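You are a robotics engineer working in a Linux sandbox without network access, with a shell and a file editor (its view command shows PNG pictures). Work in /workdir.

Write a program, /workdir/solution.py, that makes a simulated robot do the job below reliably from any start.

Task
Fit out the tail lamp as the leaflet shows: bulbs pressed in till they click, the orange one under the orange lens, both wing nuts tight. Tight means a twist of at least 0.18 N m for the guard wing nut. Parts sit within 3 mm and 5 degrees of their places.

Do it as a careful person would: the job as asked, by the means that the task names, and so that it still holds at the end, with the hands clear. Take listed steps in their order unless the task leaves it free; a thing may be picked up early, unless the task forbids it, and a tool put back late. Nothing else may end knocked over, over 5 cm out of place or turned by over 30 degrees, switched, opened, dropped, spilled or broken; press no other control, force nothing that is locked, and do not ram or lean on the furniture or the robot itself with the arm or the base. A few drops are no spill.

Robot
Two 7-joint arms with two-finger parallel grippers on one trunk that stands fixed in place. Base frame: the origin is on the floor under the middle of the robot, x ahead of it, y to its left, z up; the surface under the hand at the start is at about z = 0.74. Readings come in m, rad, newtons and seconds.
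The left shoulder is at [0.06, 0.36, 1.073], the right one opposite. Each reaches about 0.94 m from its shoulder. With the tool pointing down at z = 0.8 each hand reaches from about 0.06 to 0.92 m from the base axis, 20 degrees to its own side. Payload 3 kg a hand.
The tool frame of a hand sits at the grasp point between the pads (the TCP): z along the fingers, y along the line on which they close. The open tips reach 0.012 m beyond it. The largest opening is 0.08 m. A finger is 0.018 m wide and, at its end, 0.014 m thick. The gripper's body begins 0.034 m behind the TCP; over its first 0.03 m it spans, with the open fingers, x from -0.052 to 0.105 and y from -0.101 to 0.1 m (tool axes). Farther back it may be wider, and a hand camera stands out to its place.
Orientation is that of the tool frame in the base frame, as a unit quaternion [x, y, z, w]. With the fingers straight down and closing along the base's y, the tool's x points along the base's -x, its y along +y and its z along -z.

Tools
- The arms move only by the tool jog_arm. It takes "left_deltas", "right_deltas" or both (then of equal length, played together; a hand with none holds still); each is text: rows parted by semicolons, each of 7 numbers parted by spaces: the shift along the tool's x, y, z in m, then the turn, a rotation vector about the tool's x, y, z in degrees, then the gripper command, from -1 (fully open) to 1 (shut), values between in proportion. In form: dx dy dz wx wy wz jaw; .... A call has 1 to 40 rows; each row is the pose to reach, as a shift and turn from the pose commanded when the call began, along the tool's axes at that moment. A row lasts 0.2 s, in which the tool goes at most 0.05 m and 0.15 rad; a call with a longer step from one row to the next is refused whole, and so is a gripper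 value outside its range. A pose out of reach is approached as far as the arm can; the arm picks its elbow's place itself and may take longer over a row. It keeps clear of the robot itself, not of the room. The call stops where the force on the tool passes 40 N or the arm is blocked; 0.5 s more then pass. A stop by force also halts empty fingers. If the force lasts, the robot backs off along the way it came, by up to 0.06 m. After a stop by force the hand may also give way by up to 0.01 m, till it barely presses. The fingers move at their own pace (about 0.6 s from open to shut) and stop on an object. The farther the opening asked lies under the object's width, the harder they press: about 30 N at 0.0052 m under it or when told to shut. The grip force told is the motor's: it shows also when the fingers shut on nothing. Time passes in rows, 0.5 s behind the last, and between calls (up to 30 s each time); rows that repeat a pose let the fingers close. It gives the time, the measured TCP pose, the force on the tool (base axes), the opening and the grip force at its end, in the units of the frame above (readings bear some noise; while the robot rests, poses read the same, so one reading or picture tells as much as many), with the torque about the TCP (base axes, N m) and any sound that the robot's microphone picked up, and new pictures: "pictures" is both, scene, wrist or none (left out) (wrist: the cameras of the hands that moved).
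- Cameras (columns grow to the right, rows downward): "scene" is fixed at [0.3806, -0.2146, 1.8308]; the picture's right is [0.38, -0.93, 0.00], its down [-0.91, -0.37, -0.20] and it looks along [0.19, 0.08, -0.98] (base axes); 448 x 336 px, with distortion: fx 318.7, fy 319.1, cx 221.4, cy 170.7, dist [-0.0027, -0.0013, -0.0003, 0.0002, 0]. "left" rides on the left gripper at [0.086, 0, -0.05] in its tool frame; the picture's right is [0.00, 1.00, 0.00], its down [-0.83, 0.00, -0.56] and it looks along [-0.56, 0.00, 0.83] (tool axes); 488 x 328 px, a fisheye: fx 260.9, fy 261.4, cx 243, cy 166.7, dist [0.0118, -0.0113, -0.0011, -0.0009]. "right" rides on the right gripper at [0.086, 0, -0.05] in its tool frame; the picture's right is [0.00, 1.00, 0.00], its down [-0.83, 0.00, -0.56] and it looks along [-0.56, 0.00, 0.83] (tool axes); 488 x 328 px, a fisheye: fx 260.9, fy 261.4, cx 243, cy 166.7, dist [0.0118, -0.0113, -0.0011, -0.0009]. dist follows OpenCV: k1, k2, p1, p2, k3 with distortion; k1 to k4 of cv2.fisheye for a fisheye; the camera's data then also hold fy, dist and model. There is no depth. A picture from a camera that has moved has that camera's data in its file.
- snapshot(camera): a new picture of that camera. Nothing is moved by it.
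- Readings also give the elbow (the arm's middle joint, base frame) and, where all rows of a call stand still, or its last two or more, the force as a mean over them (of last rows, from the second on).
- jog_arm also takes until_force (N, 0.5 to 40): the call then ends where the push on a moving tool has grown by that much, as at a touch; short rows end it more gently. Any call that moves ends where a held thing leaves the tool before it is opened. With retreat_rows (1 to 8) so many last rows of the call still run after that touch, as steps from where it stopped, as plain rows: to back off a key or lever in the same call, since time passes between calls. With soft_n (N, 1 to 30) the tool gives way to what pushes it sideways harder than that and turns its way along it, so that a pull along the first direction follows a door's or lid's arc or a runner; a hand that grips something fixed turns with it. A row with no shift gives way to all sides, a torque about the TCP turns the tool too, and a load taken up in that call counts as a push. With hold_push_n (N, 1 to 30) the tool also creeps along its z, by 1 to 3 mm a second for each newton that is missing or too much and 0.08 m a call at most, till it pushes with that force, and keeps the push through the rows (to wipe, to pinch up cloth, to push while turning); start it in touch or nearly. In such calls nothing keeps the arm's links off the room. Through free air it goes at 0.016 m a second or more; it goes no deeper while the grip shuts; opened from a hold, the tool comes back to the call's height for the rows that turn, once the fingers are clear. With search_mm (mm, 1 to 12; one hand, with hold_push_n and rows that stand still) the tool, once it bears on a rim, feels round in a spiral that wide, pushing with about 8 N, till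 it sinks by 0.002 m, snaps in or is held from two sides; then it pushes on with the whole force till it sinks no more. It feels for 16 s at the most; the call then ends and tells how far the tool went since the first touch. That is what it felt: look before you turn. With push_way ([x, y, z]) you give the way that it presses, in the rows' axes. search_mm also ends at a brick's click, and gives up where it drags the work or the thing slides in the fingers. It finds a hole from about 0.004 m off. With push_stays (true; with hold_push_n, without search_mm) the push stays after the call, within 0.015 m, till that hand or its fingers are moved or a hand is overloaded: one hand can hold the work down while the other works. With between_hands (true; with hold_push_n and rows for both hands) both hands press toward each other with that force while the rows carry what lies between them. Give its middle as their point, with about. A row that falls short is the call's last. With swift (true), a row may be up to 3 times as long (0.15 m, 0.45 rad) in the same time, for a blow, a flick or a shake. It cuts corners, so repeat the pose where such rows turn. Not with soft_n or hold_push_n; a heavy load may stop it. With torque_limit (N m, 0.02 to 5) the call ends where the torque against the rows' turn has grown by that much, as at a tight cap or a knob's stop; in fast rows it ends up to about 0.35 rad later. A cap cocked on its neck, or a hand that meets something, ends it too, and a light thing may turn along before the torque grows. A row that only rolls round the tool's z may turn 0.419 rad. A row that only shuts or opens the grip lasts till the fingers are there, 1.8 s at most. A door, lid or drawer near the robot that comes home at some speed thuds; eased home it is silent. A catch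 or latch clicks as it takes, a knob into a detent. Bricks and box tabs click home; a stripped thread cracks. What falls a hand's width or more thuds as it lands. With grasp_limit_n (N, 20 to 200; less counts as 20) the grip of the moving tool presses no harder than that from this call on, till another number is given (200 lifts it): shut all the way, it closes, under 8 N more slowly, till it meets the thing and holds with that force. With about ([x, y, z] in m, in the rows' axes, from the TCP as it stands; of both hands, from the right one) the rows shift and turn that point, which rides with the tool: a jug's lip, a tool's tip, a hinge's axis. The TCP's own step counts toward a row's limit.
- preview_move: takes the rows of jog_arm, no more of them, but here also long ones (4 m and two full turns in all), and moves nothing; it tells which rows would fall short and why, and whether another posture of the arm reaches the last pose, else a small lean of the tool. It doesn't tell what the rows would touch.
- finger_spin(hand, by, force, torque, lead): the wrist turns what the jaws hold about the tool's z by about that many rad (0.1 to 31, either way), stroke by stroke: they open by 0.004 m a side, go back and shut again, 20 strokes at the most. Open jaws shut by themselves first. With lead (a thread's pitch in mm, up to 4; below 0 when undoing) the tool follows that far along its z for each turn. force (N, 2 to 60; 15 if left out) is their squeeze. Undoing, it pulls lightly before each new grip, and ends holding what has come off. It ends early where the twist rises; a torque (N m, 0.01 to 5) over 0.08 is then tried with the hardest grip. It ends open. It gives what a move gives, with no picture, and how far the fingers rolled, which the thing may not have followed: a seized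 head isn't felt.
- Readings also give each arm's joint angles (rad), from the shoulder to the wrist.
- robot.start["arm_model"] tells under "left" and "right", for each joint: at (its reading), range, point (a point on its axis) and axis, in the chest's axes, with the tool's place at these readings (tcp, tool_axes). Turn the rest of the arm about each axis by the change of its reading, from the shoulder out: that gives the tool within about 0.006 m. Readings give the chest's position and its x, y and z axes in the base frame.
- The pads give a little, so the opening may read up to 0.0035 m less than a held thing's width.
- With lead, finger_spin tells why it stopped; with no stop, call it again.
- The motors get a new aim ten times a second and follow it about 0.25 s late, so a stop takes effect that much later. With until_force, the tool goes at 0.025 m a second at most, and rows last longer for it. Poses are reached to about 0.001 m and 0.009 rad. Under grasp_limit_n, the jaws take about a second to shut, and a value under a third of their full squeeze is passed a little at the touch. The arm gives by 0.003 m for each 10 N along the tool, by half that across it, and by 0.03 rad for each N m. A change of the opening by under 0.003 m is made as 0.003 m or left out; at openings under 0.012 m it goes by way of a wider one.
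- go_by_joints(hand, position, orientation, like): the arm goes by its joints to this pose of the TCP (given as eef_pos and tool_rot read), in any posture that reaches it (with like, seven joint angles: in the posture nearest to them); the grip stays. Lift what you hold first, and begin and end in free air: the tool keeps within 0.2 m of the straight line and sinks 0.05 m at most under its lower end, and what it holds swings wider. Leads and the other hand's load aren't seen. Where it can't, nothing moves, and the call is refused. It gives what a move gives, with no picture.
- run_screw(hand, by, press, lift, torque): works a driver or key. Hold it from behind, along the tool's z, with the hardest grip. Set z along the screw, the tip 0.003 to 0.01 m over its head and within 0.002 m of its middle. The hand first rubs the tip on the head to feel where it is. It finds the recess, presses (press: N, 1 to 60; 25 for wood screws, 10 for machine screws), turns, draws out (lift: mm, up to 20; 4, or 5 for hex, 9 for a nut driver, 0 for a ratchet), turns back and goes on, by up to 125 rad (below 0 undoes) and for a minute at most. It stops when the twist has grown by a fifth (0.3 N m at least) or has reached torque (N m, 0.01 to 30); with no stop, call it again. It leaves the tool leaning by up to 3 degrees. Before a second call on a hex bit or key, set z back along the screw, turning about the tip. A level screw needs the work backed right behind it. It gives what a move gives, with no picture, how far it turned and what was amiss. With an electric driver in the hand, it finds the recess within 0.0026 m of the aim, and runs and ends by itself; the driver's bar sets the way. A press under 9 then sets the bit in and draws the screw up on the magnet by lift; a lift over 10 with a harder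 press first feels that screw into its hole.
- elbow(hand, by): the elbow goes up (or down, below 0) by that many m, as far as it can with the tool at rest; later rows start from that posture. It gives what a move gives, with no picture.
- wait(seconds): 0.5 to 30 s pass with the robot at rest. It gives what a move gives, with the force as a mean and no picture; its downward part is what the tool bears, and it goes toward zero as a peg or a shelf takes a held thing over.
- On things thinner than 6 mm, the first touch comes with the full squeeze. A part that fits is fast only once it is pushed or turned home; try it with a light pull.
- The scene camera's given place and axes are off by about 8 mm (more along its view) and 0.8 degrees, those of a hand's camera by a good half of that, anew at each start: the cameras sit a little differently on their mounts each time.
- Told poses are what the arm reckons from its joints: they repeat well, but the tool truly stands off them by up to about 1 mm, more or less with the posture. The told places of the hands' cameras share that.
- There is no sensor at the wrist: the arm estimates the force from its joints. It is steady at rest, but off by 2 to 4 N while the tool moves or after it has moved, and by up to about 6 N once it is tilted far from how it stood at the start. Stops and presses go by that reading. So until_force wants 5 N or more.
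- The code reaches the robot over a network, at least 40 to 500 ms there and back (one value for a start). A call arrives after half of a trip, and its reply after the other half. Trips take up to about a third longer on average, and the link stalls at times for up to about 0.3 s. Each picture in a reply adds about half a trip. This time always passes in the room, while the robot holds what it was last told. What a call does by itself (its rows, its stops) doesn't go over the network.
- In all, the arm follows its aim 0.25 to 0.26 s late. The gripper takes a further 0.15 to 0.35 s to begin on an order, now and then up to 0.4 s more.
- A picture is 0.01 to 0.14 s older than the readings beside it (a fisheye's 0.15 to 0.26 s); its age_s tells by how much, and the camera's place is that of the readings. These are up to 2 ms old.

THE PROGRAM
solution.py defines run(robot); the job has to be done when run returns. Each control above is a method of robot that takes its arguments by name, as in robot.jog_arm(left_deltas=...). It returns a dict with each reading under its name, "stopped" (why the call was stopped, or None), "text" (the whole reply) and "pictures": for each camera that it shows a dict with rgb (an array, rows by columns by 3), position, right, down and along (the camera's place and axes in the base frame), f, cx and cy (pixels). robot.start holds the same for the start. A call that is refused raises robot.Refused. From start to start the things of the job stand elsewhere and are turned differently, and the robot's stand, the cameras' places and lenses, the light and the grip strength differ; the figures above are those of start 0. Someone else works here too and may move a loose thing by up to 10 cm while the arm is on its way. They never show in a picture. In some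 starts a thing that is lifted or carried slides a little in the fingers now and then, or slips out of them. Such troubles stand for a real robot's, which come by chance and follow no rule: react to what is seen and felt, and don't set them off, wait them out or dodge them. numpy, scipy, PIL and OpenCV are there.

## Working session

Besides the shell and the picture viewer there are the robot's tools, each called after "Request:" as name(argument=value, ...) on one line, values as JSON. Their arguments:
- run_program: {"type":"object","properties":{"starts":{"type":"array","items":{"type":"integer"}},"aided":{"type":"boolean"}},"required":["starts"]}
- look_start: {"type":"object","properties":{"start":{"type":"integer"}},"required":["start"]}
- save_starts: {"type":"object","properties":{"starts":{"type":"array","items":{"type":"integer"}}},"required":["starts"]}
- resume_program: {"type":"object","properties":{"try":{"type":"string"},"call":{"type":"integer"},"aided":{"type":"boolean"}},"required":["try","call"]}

Start 0 reads:
time: 0.0
left_eef_pos: [0.5746, 0.1701, 1.0427]
left_tool_rot: [0.0, 1.0, 0.0, 0.0]
left_contact_force: [0.0, -0.1, 0.0]
left_wrist_torque: [0.02, -0.02, 0.0]
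left_gripper_width: 0.08
left_finger_force: 0.1
left_joint angles: [0.23, 0.031, 0.124, 2.107, -0.005, 1.004, 0.358]
left_elbow: [0.1469, 0.3287, 1.386]
right_eef_pos: [0.4988, -0.2412, 1.0401]
right_tool_rot: [0.0, 1.0, 0.0, 0.001]
right_contact_force: [0.0, 0.1, -0.1]
right_wrist_torque: [-0.01, 0.0, 0.0]
right_gripper_width: 0.08
right_finger_force: 0.1
right_joint angles: [0.136, -0.244, 0.124, 2.424, 0.037, 0.96, 0.236]
right_elbow: [0.062, -0.349, 1.3994]
chest position: [-0.0, -0.0001, 1.0731]
chest axes: [[1.0, 0.0004, 0.0], [-0.0004, 1.0, 0.0], [0.0, 0.0, 1.0]]
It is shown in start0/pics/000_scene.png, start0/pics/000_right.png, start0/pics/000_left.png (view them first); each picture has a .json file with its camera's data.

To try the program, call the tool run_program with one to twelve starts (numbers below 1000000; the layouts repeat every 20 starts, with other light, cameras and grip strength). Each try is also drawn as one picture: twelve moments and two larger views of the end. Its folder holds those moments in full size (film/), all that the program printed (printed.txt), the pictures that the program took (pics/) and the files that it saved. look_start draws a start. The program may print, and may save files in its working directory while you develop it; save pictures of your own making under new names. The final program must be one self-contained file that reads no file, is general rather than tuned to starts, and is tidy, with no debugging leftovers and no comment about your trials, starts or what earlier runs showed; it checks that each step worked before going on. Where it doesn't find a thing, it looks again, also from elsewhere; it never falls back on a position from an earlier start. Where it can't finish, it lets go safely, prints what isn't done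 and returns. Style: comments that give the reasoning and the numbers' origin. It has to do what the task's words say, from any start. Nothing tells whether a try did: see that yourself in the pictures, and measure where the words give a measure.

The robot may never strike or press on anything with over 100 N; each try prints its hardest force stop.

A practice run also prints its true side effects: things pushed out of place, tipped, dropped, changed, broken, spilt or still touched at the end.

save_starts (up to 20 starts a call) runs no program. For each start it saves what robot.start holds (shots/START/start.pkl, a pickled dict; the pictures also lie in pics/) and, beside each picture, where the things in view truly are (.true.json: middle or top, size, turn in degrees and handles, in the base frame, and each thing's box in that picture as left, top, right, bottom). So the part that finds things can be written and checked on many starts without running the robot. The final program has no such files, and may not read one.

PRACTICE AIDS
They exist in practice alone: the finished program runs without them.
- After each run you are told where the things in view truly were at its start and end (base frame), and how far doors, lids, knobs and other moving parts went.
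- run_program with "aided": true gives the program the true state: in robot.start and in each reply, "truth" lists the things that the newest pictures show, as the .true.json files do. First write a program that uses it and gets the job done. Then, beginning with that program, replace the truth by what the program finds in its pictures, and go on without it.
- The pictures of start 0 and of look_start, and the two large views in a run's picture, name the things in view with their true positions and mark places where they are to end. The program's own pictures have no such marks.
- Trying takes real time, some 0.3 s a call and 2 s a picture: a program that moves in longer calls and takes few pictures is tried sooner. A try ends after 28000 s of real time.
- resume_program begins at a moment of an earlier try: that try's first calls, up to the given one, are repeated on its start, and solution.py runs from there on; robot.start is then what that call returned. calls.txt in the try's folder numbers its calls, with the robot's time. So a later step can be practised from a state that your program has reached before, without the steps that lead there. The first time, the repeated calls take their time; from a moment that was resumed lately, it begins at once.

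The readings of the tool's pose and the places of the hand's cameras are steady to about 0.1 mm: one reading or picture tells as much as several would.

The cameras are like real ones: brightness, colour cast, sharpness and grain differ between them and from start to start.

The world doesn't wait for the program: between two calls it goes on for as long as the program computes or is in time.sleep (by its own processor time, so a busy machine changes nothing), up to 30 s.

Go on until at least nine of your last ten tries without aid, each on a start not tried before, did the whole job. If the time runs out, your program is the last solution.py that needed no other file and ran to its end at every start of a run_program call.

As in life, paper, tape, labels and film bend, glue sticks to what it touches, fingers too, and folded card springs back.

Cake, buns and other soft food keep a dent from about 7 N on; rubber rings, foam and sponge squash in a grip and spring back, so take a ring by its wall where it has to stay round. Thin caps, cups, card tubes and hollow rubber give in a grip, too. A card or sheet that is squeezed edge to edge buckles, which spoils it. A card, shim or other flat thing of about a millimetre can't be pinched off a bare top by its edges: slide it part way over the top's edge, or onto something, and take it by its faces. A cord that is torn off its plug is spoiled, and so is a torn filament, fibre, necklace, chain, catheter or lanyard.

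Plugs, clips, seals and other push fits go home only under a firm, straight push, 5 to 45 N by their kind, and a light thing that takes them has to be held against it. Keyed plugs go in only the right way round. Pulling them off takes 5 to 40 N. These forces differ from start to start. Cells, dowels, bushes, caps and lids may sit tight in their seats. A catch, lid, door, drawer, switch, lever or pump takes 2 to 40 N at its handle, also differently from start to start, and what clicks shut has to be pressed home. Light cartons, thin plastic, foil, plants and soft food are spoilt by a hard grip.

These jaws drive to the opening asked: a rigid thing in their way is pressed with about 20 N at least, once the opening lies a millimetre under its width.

```bash
cd /workdir; ls -laR . | head -50; cat start0/pics/*.json; nproc; free -g; python3 -c "import cv2, scipy, numpy; print(cv2.__version__, scipy.__version__, numpy.__version__)"; pip list 2>/dev/null
```

```text
.:
total 16
drwxr-xr-x  4 agent agent 4096 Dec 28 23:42 .
drwxr-xr-x 22 root  root  4096 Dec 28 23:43 ..
drwxr-xr-x  2 agent agent 4096 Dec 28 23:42 pics
drwxr-xr-x  3 agent agent 4096 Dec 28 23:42 start0

./pics:
total 8
drwxr-xr-x 2 agent agent 4096 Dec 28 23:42 .
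drwxr-xr-x 4 agent agent 4096 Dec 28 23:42 ..

./start0:
total 12
drwxr-xr-x 3 agent agent 4096 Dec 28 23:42 .
drwxr-xr-x 4 agent agent 4096 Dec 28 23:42 ..
drwxr-xr-x 2 agent agent 4096 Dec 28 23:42 pics

./start0/pics:
total 748
drwxr-xr-x 2 agent agent   4096 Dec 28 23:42 .
drwxr-xr-x 3 agent agent   4096 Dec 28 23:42 ..
-rw-r--r-- 1 agent agent    271 Jan  1  1970 000_left.json
-rw-r--r-- 1 agent agent 242248 Jan  1  1970 000_left.png
-rw-r--r-- 1 agent agent    274 Jan  1  1970 000_right.json
-rw-r--r-- 1 agent agent 236000 Jan  1  1970 000_right.png
-rw-r--r-- 1 agent agent    278 Jan  1  1970 000_scene.json
-rw-r--r-- 1 agent agent 261032 Jan  1  1970 000_scene.png
{"position": [0.4879, 0.1702, 1.0919], "right": [-0.0023, 1.0, -0.0], "down": [0.8268, 0.0019, 0.5625], "along": [0.5625, 0.0013, -0.8268], "f": 260.9, "cx": 243.0, "cy": 166.7, "fy": 261.4, "dist": [0.0118, -0.0113, -0.0011, -0.0009], "model": "fisheye", "age_s": 0.192}{"position": [0.4121, -0.2411, 1.0907], "right": [-0.0021, 1.0, 0.0006], "down": [0.8267, 0.0013, 0.5627], "along": [0.5627, 0.0017, -0.8267], "f": 260.9, "cx": 243.0, "cy": 166.7, "fy": 261.4, "dist": [0.0118, -0.0113, -0.0011, -0.0009], "model": "fisheye", "age_s": 0.219}{"position": [0.3806, -0.2146, 1.8308], "right": [0.3766, -0.9264, 0.0], "down": [-0.9073, -0.3689, -0.2016], "along": [0.1868, 0.0759, -0.9795], "f": 318.7, "cx": 221.4, "cy": 170.7, "fy": 319.1, "dist": [-0.0027, -0.0013, -0.0003, 0.0002, 0], "model": "radial", "age_s": 0.07}2
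               total        used        free      shared  buff/cache   available
Mem:               3           0           3           0           0           3
Swap:              0           0           0
4.12.0 1.16.1 2.3.5
```

View /workdir/start0/pics/000_scene.png

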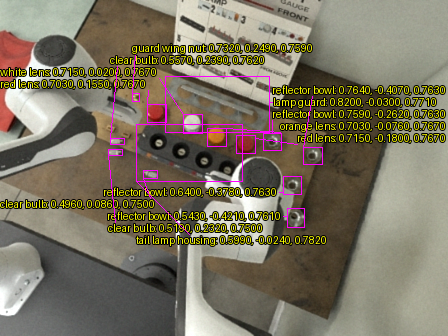

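View /workdir/start0/pics/000_right.png

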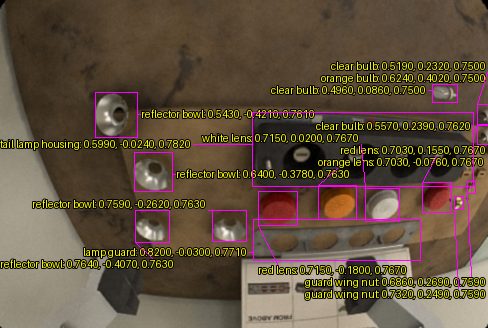

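View /workdir/start0/pics/000_left.png

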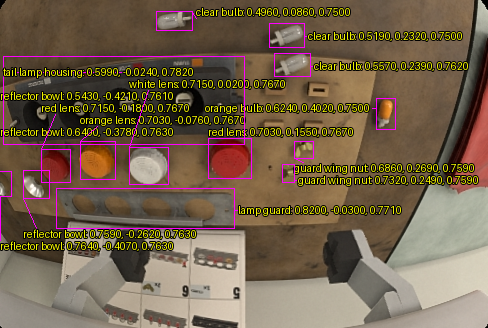

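Request:
save_starts(starts=[0,1,2,3,4,5,6,7,8,9,10,11,12,13,14,15,16,17,18,19])

```text
shots/0: start.pkl, pics/000_scene.true.json, pics/000_right.true.json, pics/000_left.true.json
shots/1: start.pkl, pics/000_scene.true.json, pics/000_right.true.json, pics/000_left.true.json
shots/2: start.pkl, pics/000_scene.true.json, pics/000_right.true.json, pics/000_left.true.json
shots/3: start.pkl, pics/000_scene.true.json, pics/000_right.true.json, pics/000_left.true.json
shots/4: start.pkl, pics/000_scene.true.json, pics/000_right.true.json, pics/000_left.true.json
shots/5: start.pkl, pics/000_scene.true.json, pics/000_right.true.json, pics/000_left.true.json
shots/6: start.pkl, pics/000_scene.true.json, pics/000_right.true.json, pics/000_left.true.json
shots/7: start.pkl, pics/000_scene.true.json, pics/000_right.true.json, pics/000_left.true.json
shots/8: start.pkl, pics/000_scene.true.json, pics/000_right.true.json, pics/000_left.true.json
shots/9: start.pkl, pics/000_scene.true.json, pics/000_right.true.json, pics/000_left.true.json
shots/10: start.pkl, pics/000_scene.true.json, pics/000_right.true.json, pics/000_left.true.json
shots/11: start.pkl, pics/000_scene.true.json, pics/000_right.true.json, pics/000_left.true.json
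shots/12: start.pkl, pics/000_scene.true.json, pics/000_right.true.json, pics/000_left.true.json
shots/13: start.pkl, pics/000_scene.true.json, pics/000_right.true.json, pics/000_left.true.json
shots/14: start.pkl, pics/000_scene.true.json, pics/000_right.true.json, pics/000_left.true.json
shots/15: start.pkl, pics/000_scene.true.json, pics/000_right.true.json, pics/000_left.true.json
shots/16: start.pkl, pics/000_scene.true.json, pics/000_right.true.json, pics/000_left.true.json
shots/17: start.pkl, pics/000_scene.true.json, pics/000_right.true.json, pics/000_left.true.json
shots/18: start.pkl, pics/000_scene.true.json, pics/000_right.true.json, pics/000_left.true.json
shots/19: start.pkl, pics/000_scene.true.json, pics/000_right.true.json, pics/000_left.true.json
```

Request:
look_start(start=1)

```text
time: 0.0
left_eef_pos: [0.4962, 0.1493, 1.0652]
left_tool_rot: [-0.001, 1.0, 0.0, 0.0]
left_contact_force: [0.0, -0.1, -0.1]
left_wrist_torque: [0.0, 0.0, 0.0]
left_gripper_width: 0.0799
left_finger_force: 0.1
left_joint angles: [0.346, -0.182, 0.101, 2.29, 0.021, 1.031, 0.435]
left_elbow: [0.079, 0.3438, 1.3989]
right_eef_pos: [0.4963, -0.3086, 1.0376]
right_tool_rot: [0.0, 1.0, 0.0, -0.001]
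right_contact_force: [-0.2, -0.1, -0.2]
right_wrist_torque: [0.0, -0.02, 0.02]
right_gripper_width: 0.0799
right_finger_force: 0.0
right_joint angles: [0.031, -0.284, 0.084, 2.471, 0.028, 0.955, 0.094]
right_elbow: [0.0499, -0.3532, 1.3991]
chest position: [-0.0003, 0.0001, 1.0729]
chest axes: [[1.0, 0.0004, 0.0], [-0.0004, 1.0, 0.0], [0.0, 0.0, 1.0]]
pictures: runs/002_start1/pics/000_scene.png, runs/002_start1/pics/000_right.png, runs/002_start1/pics/000_left.png
```

```bash
cd /workdir; ls -R shots/0 runs; python3 -c "
import json,pickle
for c in ['scene','left','right']:
    d=json.load(open(f'shots/0/pics/000_{c}.true.json'))
    print(c, type(d))
    if c=='scene':
        print(json.dumps(d)[:9000])
s=pickle.load(open('shots/0/start.pkl','rb'))
for k,v in s.items():
    if k!='pictures': print(k,':',v)
print({k:(v if k!='rgb' else v.shape) for k,v in s['pictures']['left'].items()})
"
```

```text
runs:
002_start1

runs/002_start1:
pics

runs/002_start1/pics:
000_left.json
000_left.png
000_right.json
000_right.png
000_scene.json
000_scene.png

shots/0:
pics
start.pkl

shots/0/pics:
000_left.json
000_left.png
000_left.true.json
000_right.json
000_right.png
000_right.true.json
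000_scene.json
000_scene.png
000_scene.true.json
scene <class 'dict'>
{"time_s": 0.0, "things": [{"name": "lamp guard", "centre": [0.82, -0.03, 0.771], "size": [0.376, 0.08, 0.038], "yaw": -90.0, "tilt": 0, "foot_top_z": [0.752, 0.79], "box": [165, 76, 269, 132]}, {"name": "reflector bowl", "centre": [0.64, -0.378, 0.763], "size": [0.058, 0.058, 0.022], "yaw": 157.0, "tilt": 0, "foot_top_z": [0.752, 0.774], "box": [283, 176, 301, 194]}, {"name": "orange lens", "centre": [0.703, -0.076, 0.767], "size": [0.066, 0.066, 0.031], "yaw": -7.0, "tilt": 0, "foot_top_z": [0.752, 0.783], "box": [207, 128, 226, 146]}, {"name": "reflector bowl", "centre": [0.543, -0.421, 0.761], "size": [0.058, 0.058, 0.022], "yaw": -39.0, "tilt": 24, "foot_top_z": [0.735, 0.787], "box": [287, 208, 304, 227]}, {"name": "red lens", "centre": [0.703, 0.155, 0.767], "size": [0.066, 0.066, 0.031], "yaw": 168.0, "tilt": 0, "foot_top_z": [0.752, 0.783], "box": [147, 104, 166, 122]}, {"name": "reflector bowl", "centre": [0.759, -0.262, 0.763], "size": [0.058, 0.058, 0.022], "yaw": 90.0, "tilt": 0, "foot_top_z": [0.752, 0.774], "box": [263, 133, 281, 150]}, {"name": "red lens", "centre": [0.715, -0.18, 0.767], "size": [0.066, 0.066, 0.031], "yaw": -90.0, "tilt": 0, "foot_top_z": [0.752, 0.783], "box": [236, 135, 255, 153]}, {"name": "reflector bowl", "centre": [0.764, -0.407, 0.763], "size": [0.058, 0.058, 0.022], "yaw": 115.0, "tilt": 0, "foot_top_z": [0.752, 0.774], "box": [303, 147, 322, 164]}, {"name": "white lens", "centre": [0.715, 0.02, 0.767], "size": [0.066, 0.066, 0.031], "yaw": -90.0, "tilt": 0, "foot_top_z": [0.752, 0.783], "box": [183, 114, 202, 133]}, {"name": "orange bulb", "centre": [0.624, 0.402, 0.75], "size": [0.02, 0.02, 0.046], "yaw": 88.0, "tilt": 90, "foot_top_z": [0.736, 0.764]}, {"name":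 "clear bulb", "centre": [0.496, 0.086, 0.75], "size": [0.02, 0.02, 0.046], "yaw": -85.0, "tilt": 90, "foot_top_z": [0.74, 0.76], "box": [143, 170, 157, 178]}, {"name": "clear bulb", "centre": [0.557, 0.239, 0.762], "size": [0.02, 0.02, 0.046], "yaw": -154.0, "tilt": 90, "foot_top_z": [0.749, 0.775], "box": [110, 138, 124, 144]}, {"name": "clear bulb", "centre": [0.519, 0.232, 0.75], "size": [0.02, 0.02, 0.046], "yaw": 114.0, "tilt": 90, "foot_top_z": [0.74, 0.76], "box": [108, 149, 122, 155]}, {"name": "guard wing nut", "centre": [0.686, 0.269, 0.759], "size": [0.032, 0.014, 0.019], "yaw": 113.0, "tilt": 90, "foot_top_z": [0.747, 0.77]}, {"name": "guard wing nut", "centre": [0.732, 0.249, 0.759], "size": [0.032, 0.014, 0.019], "yaw": 8.0, "tilt": 90, "foot_top_z": [0.747, 0.77], "box": [132, 93, 139, 101]}, {"name": "tail lamp housing", "centre": [0.599, -0.024, 0.782], "size": [0.401, 0.104, 0.06], "yaw": -90.0, "tilt": 0, "foot_top_z": [0.752, 0.812], "box": [136, 124, 242, 181]}]}
left <class 'dict'>
right <class 'dict'>
stopped : None
text : time: 0.0
left_eef_pos: [0.5746, 0.1701, 1.0427]
left_tool_rot: [0.0, 1.0, 0.0, 0.0]
left_contact_force: [0.0, -0.1, 0.0]
left_wrist_torque: [0.02, -0.02, 0.0]
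left_gripper_width: 0.08
left_finger_force: 0.1
left_joint angles: [0.23, 0.031, 0.124, 2.107, -0.005, 1.004, 0.358]
left_elbow: [0.1469, 0.3287, 1.386]
right_eef_pos: [0.4988, -0.2412, 1.0401]
right_tool_rot: [0.0, 1.0, 0.0, 0.001]
right_contact_force: [0.0, 0.1, -0.1]
right_wrist_torque: [-0.01, 0.0, 0.0]
right_gripper_width: 0.08
right_finger_force: 0.1
right_joint angles: [0.136, -0.244, 0.124, 2.424, 0.037, 0.96, 0.236]
right_elbow: [0.062, -0.349, 1.3994]
chest position: [-0.0, -0.0001, 1.0731]
chest axes: [[1.0, 0.0004, 0.0], [-0.0004, 1.0, 0.0], [0.0, 0.0, 1.0]]
time : 0.0
left_eef_pos : [0.5746, 0.1701, 1.0427]
left_tool_rot : [0.0, 1.0, 0.0, 0.0]
left_contact_force : [0.0, -0.1, 0.0]
left_wrist_torque : [0.02, -0.02, 0.0]
left_gripper_width : 0.08
left_finger_force : 0.1
left_joint angles : [0.23, 0.031, 0.124, 2.107, -0.005, 1.004, 0.358]
left_elbow : [0.1469, 0.3287, 1.386]
right_eef_pos : [0.4988, -0.2412, 1.0401]
right_tool_rot : [0.0, 1.0, 0.0, 0.001]
right_contact_force : [0.0, 0.1, -0.1]
right_wrist_torque : [-0.01, 0.0, 0.0]
right_gripper_width : 0.08
right_finger_force : 0.1
right_joint angles : [0.136, -0.244, 0.124, 2.424, 0.037, 0.96, 0.236]
right_elbow : [0.062, -0.349, 1.3994]
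chest position : [-0.0, -0.0001, 1.0731]
chest axes : [[1.0, 0.0004, 0.0], [-0.0004, 1.0, 0.0], [0.0, 0.0, 1.0]]
arm_model : {'left': {'at': [0.23021, 0.03124, 0.12444, 2.10696, -0.00454, 1.00322, 0.35692], 'range': [[-2.86234, 2.86234], [-1.72788, 1.72788], [-2.86234, 2.86234], [0.10472, 3.03687], [-2.86234, 2.86234], [-0.57596, 3.12414], [-3.64774, 2.07694]], 'point': [[0.06, 0.36, 0.0], [0.06, 0.36, 0.0], [0.0696, 0.3577, 0.3158], [0.1469, 0.3291, 0.3133], [0.492, 0.2007, 0.1766], [0.492, 0.2007, 0.1766], [0.5745, 0.17, 0.0696]], 'axis': [[0.0, 0.0, -1.0], [0.2282, 0.9736, 0.0], [-0.0304, 0.0071, -0.9995], [0.3473, 0.9378, -0.0039], [-0.7902, 0.2949, 0.5372], [0.3496, 0.9369, 0.0], [-0.0004, 0.0002, 1.0]], 'slides': [False, False, False, False, False, False, False], 'tcp': [0.5746, 0.1699, -0.0304], 'tool_axes': [[-1.0, 0.0001, -0.0004], [0.0001, 1.0, -0.0002], [0.0004, -0.0002, -1.0]]}, 'right': {'at': [0.13614, -0.2447, 0.12392, 2.42356, 0.03665, 0.96028, 0.23562], 'range': [[-2.86234, 2.86234], [-1.72788, 1.72788], [-2.86234, 2.86234], [0.10472, 3.03687], [-2.86234, 2.86234], [-0.57596, 3.12414], [-3.64774, 2.07694]], 'point': [[0.06, -0.36, 0.0], [0.06, -0.36, 0.0], [-0.0159, -0.3704, 0.3066], [0.0614, -0.3495, 0.3264], [0.4128, -0.2621, 0.1742], [0.4128, -0.2621, 0.1742], [0.4985, -0.2416, 0.0673]], 'axis': [[0.0, 0.0, 1.0], [-0.1357, 0.9907, 0.0], [-0.2401, -0.0329, 0.9702], [-0.2535, 0.9669, -0.0299], [0.7973, 0.1913, -0.5725], [-0.2332, 0.9724, 0.0001], [0.0009, 0.0003, -1.0]], 'slides': [False, False, False, False, False, False, False], 'tcp': [0.4986, -0.2415, -0.0327], 'tool_axes': [[-1.0, 0.0002, -0.0009], [0.0002, 1.0, 0.0003], [0.0009, 0.0003, -1.0]]}}
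{'position': array([0.4879, 0.1702, 1.0919]), 'right': array([-0.0023,  1.    , -0.    ]), 'down': array([0.8268, 0.0019, 0.5625]), 'along': array([ 0.5625,  0.0013, -0.8268]), 'f': 260.9, 'cx': 243.0, 'cy': 166.7, 'fy': 261.4, 'dist': array([ 0.0118, -0.0113, -0.0011, -0.0009]), 'model': 'fisheye', 'age_s': 0.192, 'rgb': (328, 488, 3)}
```

```bash
cd /workdir; mkdir -p v; python3 -c "
import cv2,pickle
s=pickle.load(open('shots/0/start.pkl','rb'))
for c in ['scene','left','right']:
    im=s['pictures'][c]['rgb'][:,:,::-1]
    cv2.imwrite(f'v/s0_{c}.png',cv2.resize(im,None,fx=3,fy=3,interpolation=cv2.INTER_CUBIC))
"
```

```text
(no output)
```

View /workdir/v/s0_scene.png

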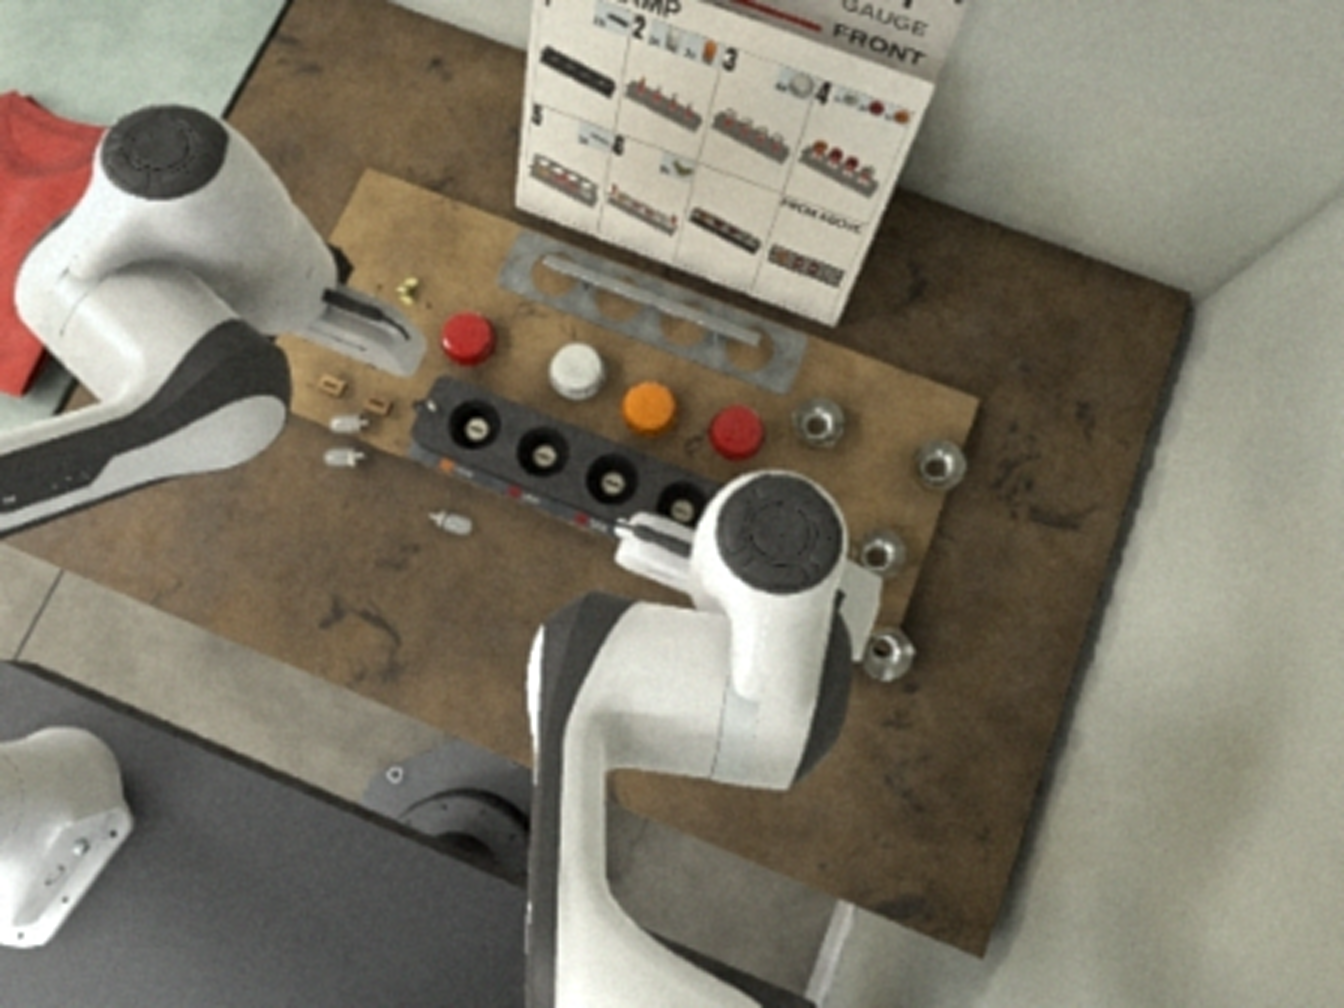

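View /workdir/v/s0_left.png

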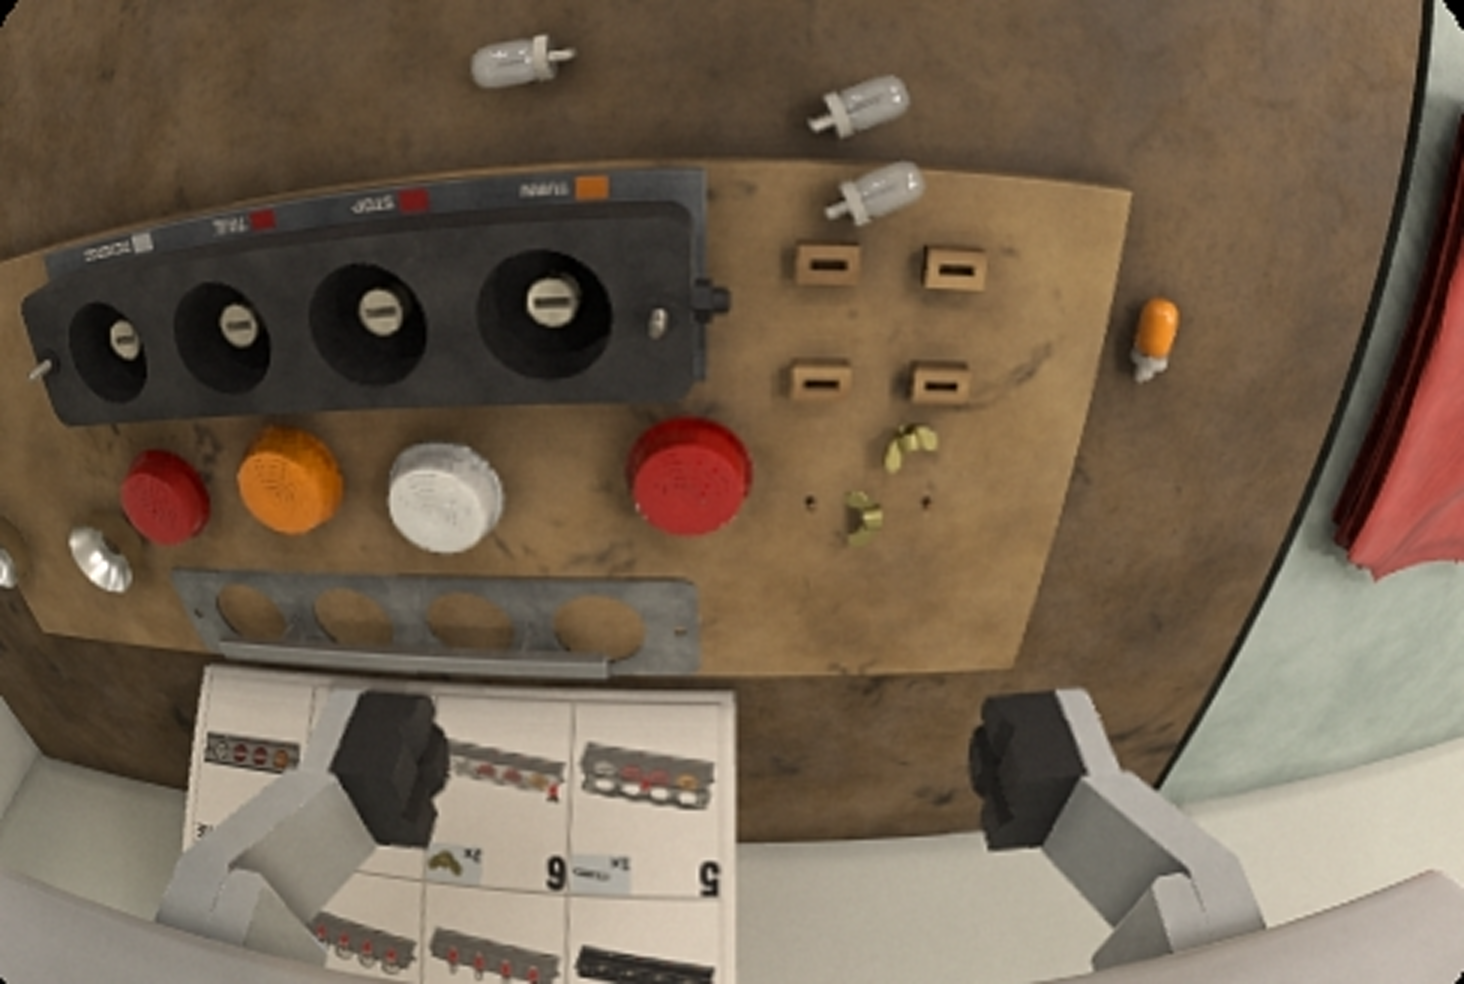

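```bash
cd /workdir; cat > truth.py <<'E'
import json,pickle,glob
def things(s):
    out=[]
    for c in ['scene','left','right']:
        d=json.load(open(f'shots/{s}/pics/000_{c}.true.json'))
        for t in d['things']:
            if not any(t['name']==o['name'] and t['centre']==o['centre'] for o in out): out.append(t)
    return sorted(out,key=lambda t:t['name'])
if __name__=='__main__':
    for s in range(20):
        st=pickle.load(open(f'shots/{s}/start.pkl','rb'))
        print('==',s,st['left_eef_pos'],st['right_eef_pos'],st['chest position'])
        for t in things(s):
            print('  ',t['name'][:14].ljust(14),*t['centre'],'yaw',t['yaw'],'tilt',t['tilt'],t['foot_top_z'], {k:v for k,v in t.items() if k not in('name','centre','yaw','tilt','foot_top_z','box','size')} or '', t['size'] if 'hous' in t['name'] else '')
E
python3 truth.py | head -150
python3 -c "
import cv2,pickle,numpy as np
for k in range(4):
    ims=[]
    for i in range(k*6,min(20,k*6+6)):
        s=pickle.load(open(f'shots/{i}/start.pkl','rb'))
        im=s['pictures']['scene']['rgb'][:,:,::-1].copy()
        im=cv2.resize(im,(672,504),interpolation=cv2.INTER_CUBIC)
        cv2.putText(im,str(i),(5,30),0,1,(0,255,255),2)
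        ims.append(im)
    while len(ims)<6: ims.append(ims[0]*0)
    cv2.imwrite(f'v/all{k}.png',np.vstack([np.hstack(ims[:3]),np.hstack(ims[3:])]))
"
```

```text
== 0 [0.5746, 0.1701, 1.0427] [0.4988, -0.2412, 1.0401] [-0.0, -0.0001, 1.0731]
   clear bulb     0.496 0.086 0.75 yaw -85.0 tilt 90 [0.74, 0.76]  
   clear bulb     0.557 0.239 0.762 yaw -154.0 tilt 90 [0.749, 0.775]  
   clear bulb     0.519 0.232 0.75 yaw 114.0 tilt 90 [0.74, 0.76]  
   guard wing nut 0.686 0.269 0.759 yaw 113.0 tilt 90 [0.747, 0.77]  
   guard wing nut 0.732 0.249 0.759 yaw 8.0 tilt 90 [0.747, 0.77]  
   lamp guard     0.82 -0.03 0.771 yaw -90.0 tilt 0 [0.752, 0.79]  
   orange bulb    0.624 0.402 0.75 yaw 88.0 tilt 90 [0.736, 0.764]  
   orange lens    0.703 -0.076 0.767 yaw -7.0 tilt 0 [0.752, 0.783]  
   red lens       0.703 0.155 0.767 yaw 168.0 tilt 0 [0.752, 0.783]  
   red lens       0.715 -0.18 0.767 yaw -90.0 tilt 0 [0.752, 0.783]  
   reflector bowl 0.64 -0.378 0.763 yaw 157.0 tilt 0 [0.752, 0.774]  
   reflector bowl 0.543 -0.421 0.761 yaw -39.0 tilt 24 [0.735, 0.787]  
   reflector bowl 0.759 -0.262 0.763 yaw 90.0 tilt 0 [0.752, 0.774]  
   reflector bowl 0.764 -0.407 0.763 yaw 115.0 tilt 0 [0.752, 0.774]  
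   tail lamp hous 0.599 -0.024 0.782 yaw -90.0 tilt 0 [0.752, 0.812]  [0.401, 0.104, 0.06]
   white lens     0.715 0.02 0.767 yaw -90.0 tilt 0 [0.752, 0.783]  
== 1 [0.4962, 0.1493, 1.0652] [0.4963, -0.3086, 1.0376] [-0.0003, 0.0001, 1.0729]
   clear bulb     0.497 0.256 0.75 yaw -5.0 tilt 90 [0.74, 0.76]  
   clear bulb     0.491 0.144 0.75 yaw 15.0 tilt 90 [0.74, 0.76]  
   clear bulb     0.561 0.211 0.762 yaw 102.0 tilt 90 [0.752, 0.772]  
   guard wing nut 0.701 0.201 0.759 yaw 14.0 tilt 90 [0.752, 0.766]  
   guard wing nut 0.812 0.195 0.759 yaw -90.0 tilt 90 [0.752, 0.766]  
   lamp guard     0.82 -0.08 0.771 yaw -90.0 tilt 0 [0.752, 0.79]  
   orange bulb    0.64 0.259 0.762 yaw -99.0 tilt 90 [0.752, 0.772]  
   orange lens    0.715 -0.13 0.767 yaw -90.0 tilt 0 [0.752, 0.783]  
   red lens       0.734 0.056 0.767 yaw 180.0 tilt 0 [0.752, 0.783]  
   red lens       0.715 -0.23 0.767 yaw -90.0 tilt 0 [0.752, 0.783]  
   reflector bowl 0.525 -0.333 0.758 yaw -89.0 tilt 15 [0.74, 0.776]  
   reflector bowl 0.642 -0.485 0.762 yaw 27.0 tilt 25 [0.735, 0.788]  
   reflector bowl 0.667 -0.349 0.763 yaw -4.0 tilt 0 [0.752, 0.774]  
   reflector bowl 0.81 -0.333 0.763 yaw 92.0 tilt 0 [0.752, 0.774]  
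   tail lamp hous 0.599 -0.074 0.782 yaw -90.0 tilt 0 [0.752, 0.812]  [0.401, 0.104, 0.06]
   white lens     0.715 -0.03 0.767 yaw -90.0 tilt 0 [0.752, 0.783]  
== 2 [0.5157, 0.2101, 1.0557] [0.5213, -0.165, 1.0352] [-0.0001, -0.0, 1.0731]
   clear bulb     0.583 0.369 0.762 yaw -66.0 tilt 90 [0.752, 0.772]  
   clear bulb     0.474 0.167 0.75 yaw 151.0 tilt 90 [0.74, 0.76]  
   clear bulb     0.441 0.295 0.75 yaw -98.0 tilt 90 [0.74, 0.76]  
   guard wing nut 0.654 0.41 0.759 yaw -30.0 tilt 90 [0.752, 0.766]  
   guard wing nut 0.715 0.374 0.759 yaw 171.0 tilt 90 [0.752, 0.766]  
   lamp guard     0.77 0.02 0.771 yaw -90.0 tilt 0 [0.752, 0.79]  
   orange bulb    0.461 0.359 0.75 yaw 98.0 tilt 90 [0.736, 0.764]  
   orange lens    0.665 -0.03 0.767 yaw -90.0 tilt 0 [0.752, 0.783]  
   red lens       0.672 0.198 0.767 yaw -6.0 tilt 0 [0.752, 0.783]  
   red lens       0.677 -0.132 0.767 yaw -90.0 tilt 0 [0.752, 0.783]  
   reflector bowl 0.478 -0.295 0.758 yaw -82.0 tilt 17 [0.738, 0.778]  
   reflector bowl 0.558 -0.388 0.761 yaw 36.0 tilt 23 [0.735, 0.786]  
   reflector bowl 0.666 -0.258 0.763 yaw 179.0 tilt 0 [0.752, 0.774]  
   reflector bowl 0.715 -0.37 0.763 yaw 41.0 tilt 0 [0.752, 0.774]  
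   tail lamp hous 0.549 0.026 0.782 yaw -90.0 tilt 0 [0.752, 0.812]  [0.401, 0.104, 0.06]
   white lens     0.665 0.07 0.767 yaw -90.0 tilt 0 [0.752, 0.783]  
== 3 [0.6205, 0.2679, 1.0133] [0.492, -0.1836, 1.078] [0.0001, -0.0001, 1.0729]
   clear bulb     0.449 0.075 0.75 yaw -50.0 tilt 90 [0.74, 0.76]  
   clear bulb     0.587 0.337 0.762 yaw -95.0 tilt 90 [0.752, 0.772]  
   clear bulb     0.46 0.312 0.75 yaw 148.0 tilt 90 [0.736, 0.764]  
   guard wing nut 0.644 0.355 0.759 yaw 163.0 tilt 90 [0.752, 0.766]  
   guard wing nut 0.707 0.284 0.759 yaw 44.0 tilt 90 [0.752, 0.766]  
   lamp guard     0.77 -0.03 0.771 yaw -90.0 tilt 0 [0.752, 0.79]  
   orange bulb    0.466 0.219 0.75 yaw -162.0 tilt 90 [0.74, 0.76]  
   orange lens    0.665 -0.08 0.767 yaw -90.0 tilt 0 [0.752, 0.783]  
   red lens       0.658 0.142 0.767 yaw -19.0 tilt 0 [0.752, 0.783]  
   red lens       0.665 -0.18 0.767 yaw -90.0 tilt 0 [0.752, 0.783]  
   reflector bowl 0.545 -0.28 0.763 yaw -90.0 tilt 0 [0.752, 0.774]  
   reflector bowl 0.514 -0.362 0.763 yaw 28.0 tilt 0 [0.752, 0.774]  
   reflector bowl 0.668 -0.263 0.763 yaw -159.0 tilt 0 [0.752, 0.774]  
   reflector bowl 0.725 -0.354 0.763 yaw -141.0 tilt 0 [0.752, 0.774]  
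   tail lamp hous 0.549 -0.024 0.782 yaw -90.0 tilt 0 [0.752, 0.812]  [0.401, 0.104, 0.06]
   white lens     0.665 0.02 0.767 yaw -90.0 tilt 0 [0.752, 0.783]  
== 4 [0.6288, 0.188, 1.029] [0.5934, -0.3277, 1.0354] [-0.0, -0.0001, 1.0731]
   clear bulb     0.45 0.072 0.75 yaw -49.0 tilt 90 [0.74, 0.76]  
   clear bulb     0.459 -0.092 0.75 yaw -130.0 tilt 90 [0.74, 0.76]  
   clear bulb     0.445 0.032 0.75 yaw -82.0 tilt 90 [0.74, 0.76]  
   guard wing nut 0.727 0.31 0.759 yaw 103.0 tilt 90 [0.752, 0.766]  
   guard wing nut 0.758 0.18 0.759 yaw 174.0 tilt 90 [0.752, 0.766]  
   lamp guard     0.77 -0.08 0.771 yaw -90.0 tilt 0 [0.752, 0.79]  
   orange bulb    0.597 0.283 0.762 yaw -140.0 tilt 90 [0.752, 0.772]  
   orange lens    0.646 -0.127 0.767 yaw 90.0 tilt 0 [0.752, 0.783]  
   red lens       0.664 0.099 0.767 yaw 71.0 tilt 0 [0.752, 0.783]  
   red lens       0.665 -0.23 0.767 yaw -90.0 tilt 0 [0.752, 0.783]  
   reflector bowl 0.462 -0.345 0.751 yaw -36.0 tilt 0 [0.74, 0.762]  
   reflector bowl 0.584 -0.335 0.763 yaw 155.0 tilt 0 [0.752, 0.774]  
   reflector bowl 0.754 -0.379 0.763 yaw -44.0 tilt 0 [0.752, 0.774]  
   reflector bowl 0.637 -0.466 0.763 yaw 18.0 tilt 0 [0.752, 0.774]  
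   tail lamp hous 0.549 -0.074 0.782 yaw -90.0 tilt 0 [0.752, 0.812]  [0.401, 0.104, 0.06]
   white lens     0.665 -0.03 0.767 yaw -90.0 tilt 0 [0.752, 0.783]  
== 5 [0.4645, 0.2285, 1.0343] [0.6178, -0.253, 1.0953] [-0.0, 0.0001, 1.073]
   clear bulb     0.639 0.335 0.762 yaw -82.0 tilt 90 [0.752, 0.772]  
   clear bulb     0.617 0.266 0.762 yaw -151.0 tilt 90 [0.752, 0.772]  
   clear bulb     0.714 0.45 0.75 yaw 77.0 tilt 90 [0.738, 0.762]  
   guard wing nut 0.841 0.202 0.759 yaw -58.0 tilt 90 [0.752, 0.766]  
   guard wing nut 0.895 0.194 0.759 yaw -84.0 tilt 90 [0.752, 0.766]  
   lamp guard     0.87 -0.03 0.771 yaw -90.0 tilt 0 [0.752, 0.79]  
   orange bulb    0.573 0.225 0.75 yaw -79.0 tilt 90 [0.74, 0.76]  
   orange lens    0.765 -0.08 0.767 yaw -90.0 tilt 0 [0.752, 0.783]  
   red lens       0.758 0.171 0.767 yaw -65.0 tilt 0 [0.752, 0.783]  
   red lens       0.765 -0.18 0.767 yaw -90.0 tilt 0 [0.752, 0.783]  
   reflector bowl 0.665 -0.279 0.763 yaw -7.0 tilt 0 [0.752, 0.774]  
   reflector bowl 0.604 -0.364 0.763 yaw 26.0 tilt 0 [0.752, 0.774]  
   reflector bowl 0.817 -0.298 0.763 yaw 102.0 tilt 0 [0.752, 0.774]  
   reflector bowl 0.734 -0.411 0.763 yaw -139.0 tilt 0 [0.752, 0.774]  
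   tail lamp hous 0.649 -0.024 0.782 yaw -90.0 tilt 0 [0.752, 0.812]  [0.401, 0.104, 0.06]
   white lens     0.765 0.02 0.767 yaw -90.0 tilt 0 [0.752, 0.783]  
== 6 [0.4848, 0.2317, 1.1059] [0.6518, -0.222, 1.0073] [0.0, 0.0001, 1.0731]
   clear bulb     0.619 0.292 0.762 yaw 129.0 tilt 90 [0.748, 0.776]  
   clear bulb     0.503 0.2 0.75 yaw -7.0 tilt 90 [0.74, 0.76]  
   clear bulb     0.586 0.385 0.762 yaw -159.0 tilt 90 [0.75, 0.774]  
   guard wing nut 0.69 0.279 0.759 yaw -11.0 tilt 90 [0.747, 0.77]  
   guard wing nut 0.69 0.366 0.759 yaw 87.0 tilt 90 [0.747, 0.77]  
   lamp guard     0.82 0.02 0.771 yaw -90.0 tilt 0 [0.752, 0.79]  
   orange bulb    0.493 0.349 0.75 yaw 116.0 tilt 90 [0.74, 0.76]  
   orange lens    0.715 -0.03 0.767 yaw -90.0 tilt 0 [0.752, 0.783]  
   red lens       0.715 0.17 0.767 yaw -90.0 tilt 0 [0.752, 0.783]  
   red lens       0.715 -0.13 0.767 yaw -90.0 tilt 0 [0.752, 0.783]  
   reflector bowl 0.564 -0.237 0.763 yaw -5.0 tilt 0 [0.752, 0.774]  
   reflector bowl 0.57 -0.342 0.763 yaw 167.0 tilt 0 [0.752, 0.774]  
   reflector bowl 0.784 -0.292 0.763 yaw -42.0 tilt 0 [0.752, 0.774]  
   reflector bowl 0.67 -0.308 0.763 yaw 35.0 tilt 0 [0.752, 0.774]  
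   tail lamp hous 0.599 0.026 0.782 yaw -90.0 tilt 0 [0.752, 0.812]  [0.401, 0.104, 0.06]
   white lens     0.715 0.07 0.767 yaw -90.0 tilt 0 [0.752, 0.783]  
== 7 [0.5292, 0.3339, 1.0319] [0.6356, -0.2018, 1.0531] [-0.0, -0.0001, 1.0729]
   clear bulb     0.449 0.347 0.75 yaw -161.0 tilt 90 [0.739, 0.761]  
   clear bulb     0.515 0.261 0.75 yaw -21.0 tilt 90 [0.74, 0.76]  
   clear bulb     0.642 0.387 0.762 yaw 115.0 tilt 90 [0.749, 0.775]  
   guard wing nut 0.767 0.365 0.759 yaw -3.0 tilt 90 [0.747, 0.77]  
   guard wing nut 0.727 0.315 0.759 yaw 11.0 tilt 90 [0.747, 0.77]  
   lamp guard     0.82 0.02 0.771 yaw -90.0 tilt 0 [0.752, 0.79]  
   orange bulb    0.548 0.326 0.762 yaw 162.0 tilt 89 [0.75, 0.774]  
   orange lens    0.715 -0.03 0.767 yaw -90.0 tilt 0 [0.752, 0.783]  
   red lens       0.714 0.183 0.767 yaw -27.0 tilt 0 [0.752, 0.783]  
   red lens       0.715 -0.13 0.767 yaw -90.0 tilt 0 [0.752, 0.783]  
   reflector bowl 0.505 -0.362 0.751 yaw -14.0 tilt 0 [0.74, 0.762]  
   reflector bowl 0.594 -0.344 0.763 yaw -134.0 tilt 0 [0.752, 0.774]  
   reflector bowl 0.822 -0.22 0.763 yaw 65.0 tilt 0 [0.752, 0.774]  
   reflector bowl 0.775 -0.339 0.763 yaw -116.0 tilt 0 [0.752, 0.774]  
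   tail lamp hous 0.599 0.026 0.782 yaw -90.0 tilt 0 [0.752, 0.812]  [0.401, 0.104, 0.06]
   white lens     0.715 0.07 0.767 yaw -90.0 tilt 0 [0.752, 0.783]  
== 8 [0.5176, 0.2386, 1.0231] [0.6178, -0.2361, 1.0962] [-0.0, 0.0001, 1.0729]
   clear bulb     0.596 0.389 0.762 yaw -151.0 tilt 90 [0.752, 0.772]  
   clear bulb     0.512 -0.031 0.75 yaw 21.0 tilt 90 [0.74, 0.76]  
   clear bulb     0.5 0.339 0.75 yaw 131.0 tilt 90 [0.74, 0.76]  
   guard wing nut 0.786 0.27 0.759 yaw 115.0 tilt 90 [0.752, 0.766]  
   guard wing nut 0.709 0.312 0.759 yaw -163.0 tilt 90 [0.752, 0.766]  
   lamp guard     0.82 0.02 0.771 yaw -90.0 tilt 0 [0.752, 0.79]  
   orange bulb    0.653 0.358 0.762 yaw -43.0 tilt 90 [0.752, 0.772]  
   orange lens    0.715 -0.03 0.767 yaw -90.0 tilt 0 [0.752, 0.783]  
   red lens       0.715 0.17 0.767 yaw -90.0 tilt 0 [0.752, 0.783]  
   red lens       0.715 -0.13 0.767 yaw -90.0 tilt 0 [0.752, 0.783]  
   reflector bowl 0.502 -0.323 0.751 yaw -162.0 tilt 0 [0.74, 0.762]  
   reflector bowl 0.602 -0.336 0.763 yaw -146.0 tilt 0 [0.752, 0.774]  
   reflector bowl 0.73 -0.221 0.763 yaw -175.0 tilt 0 [0.752, 0.774]  
```

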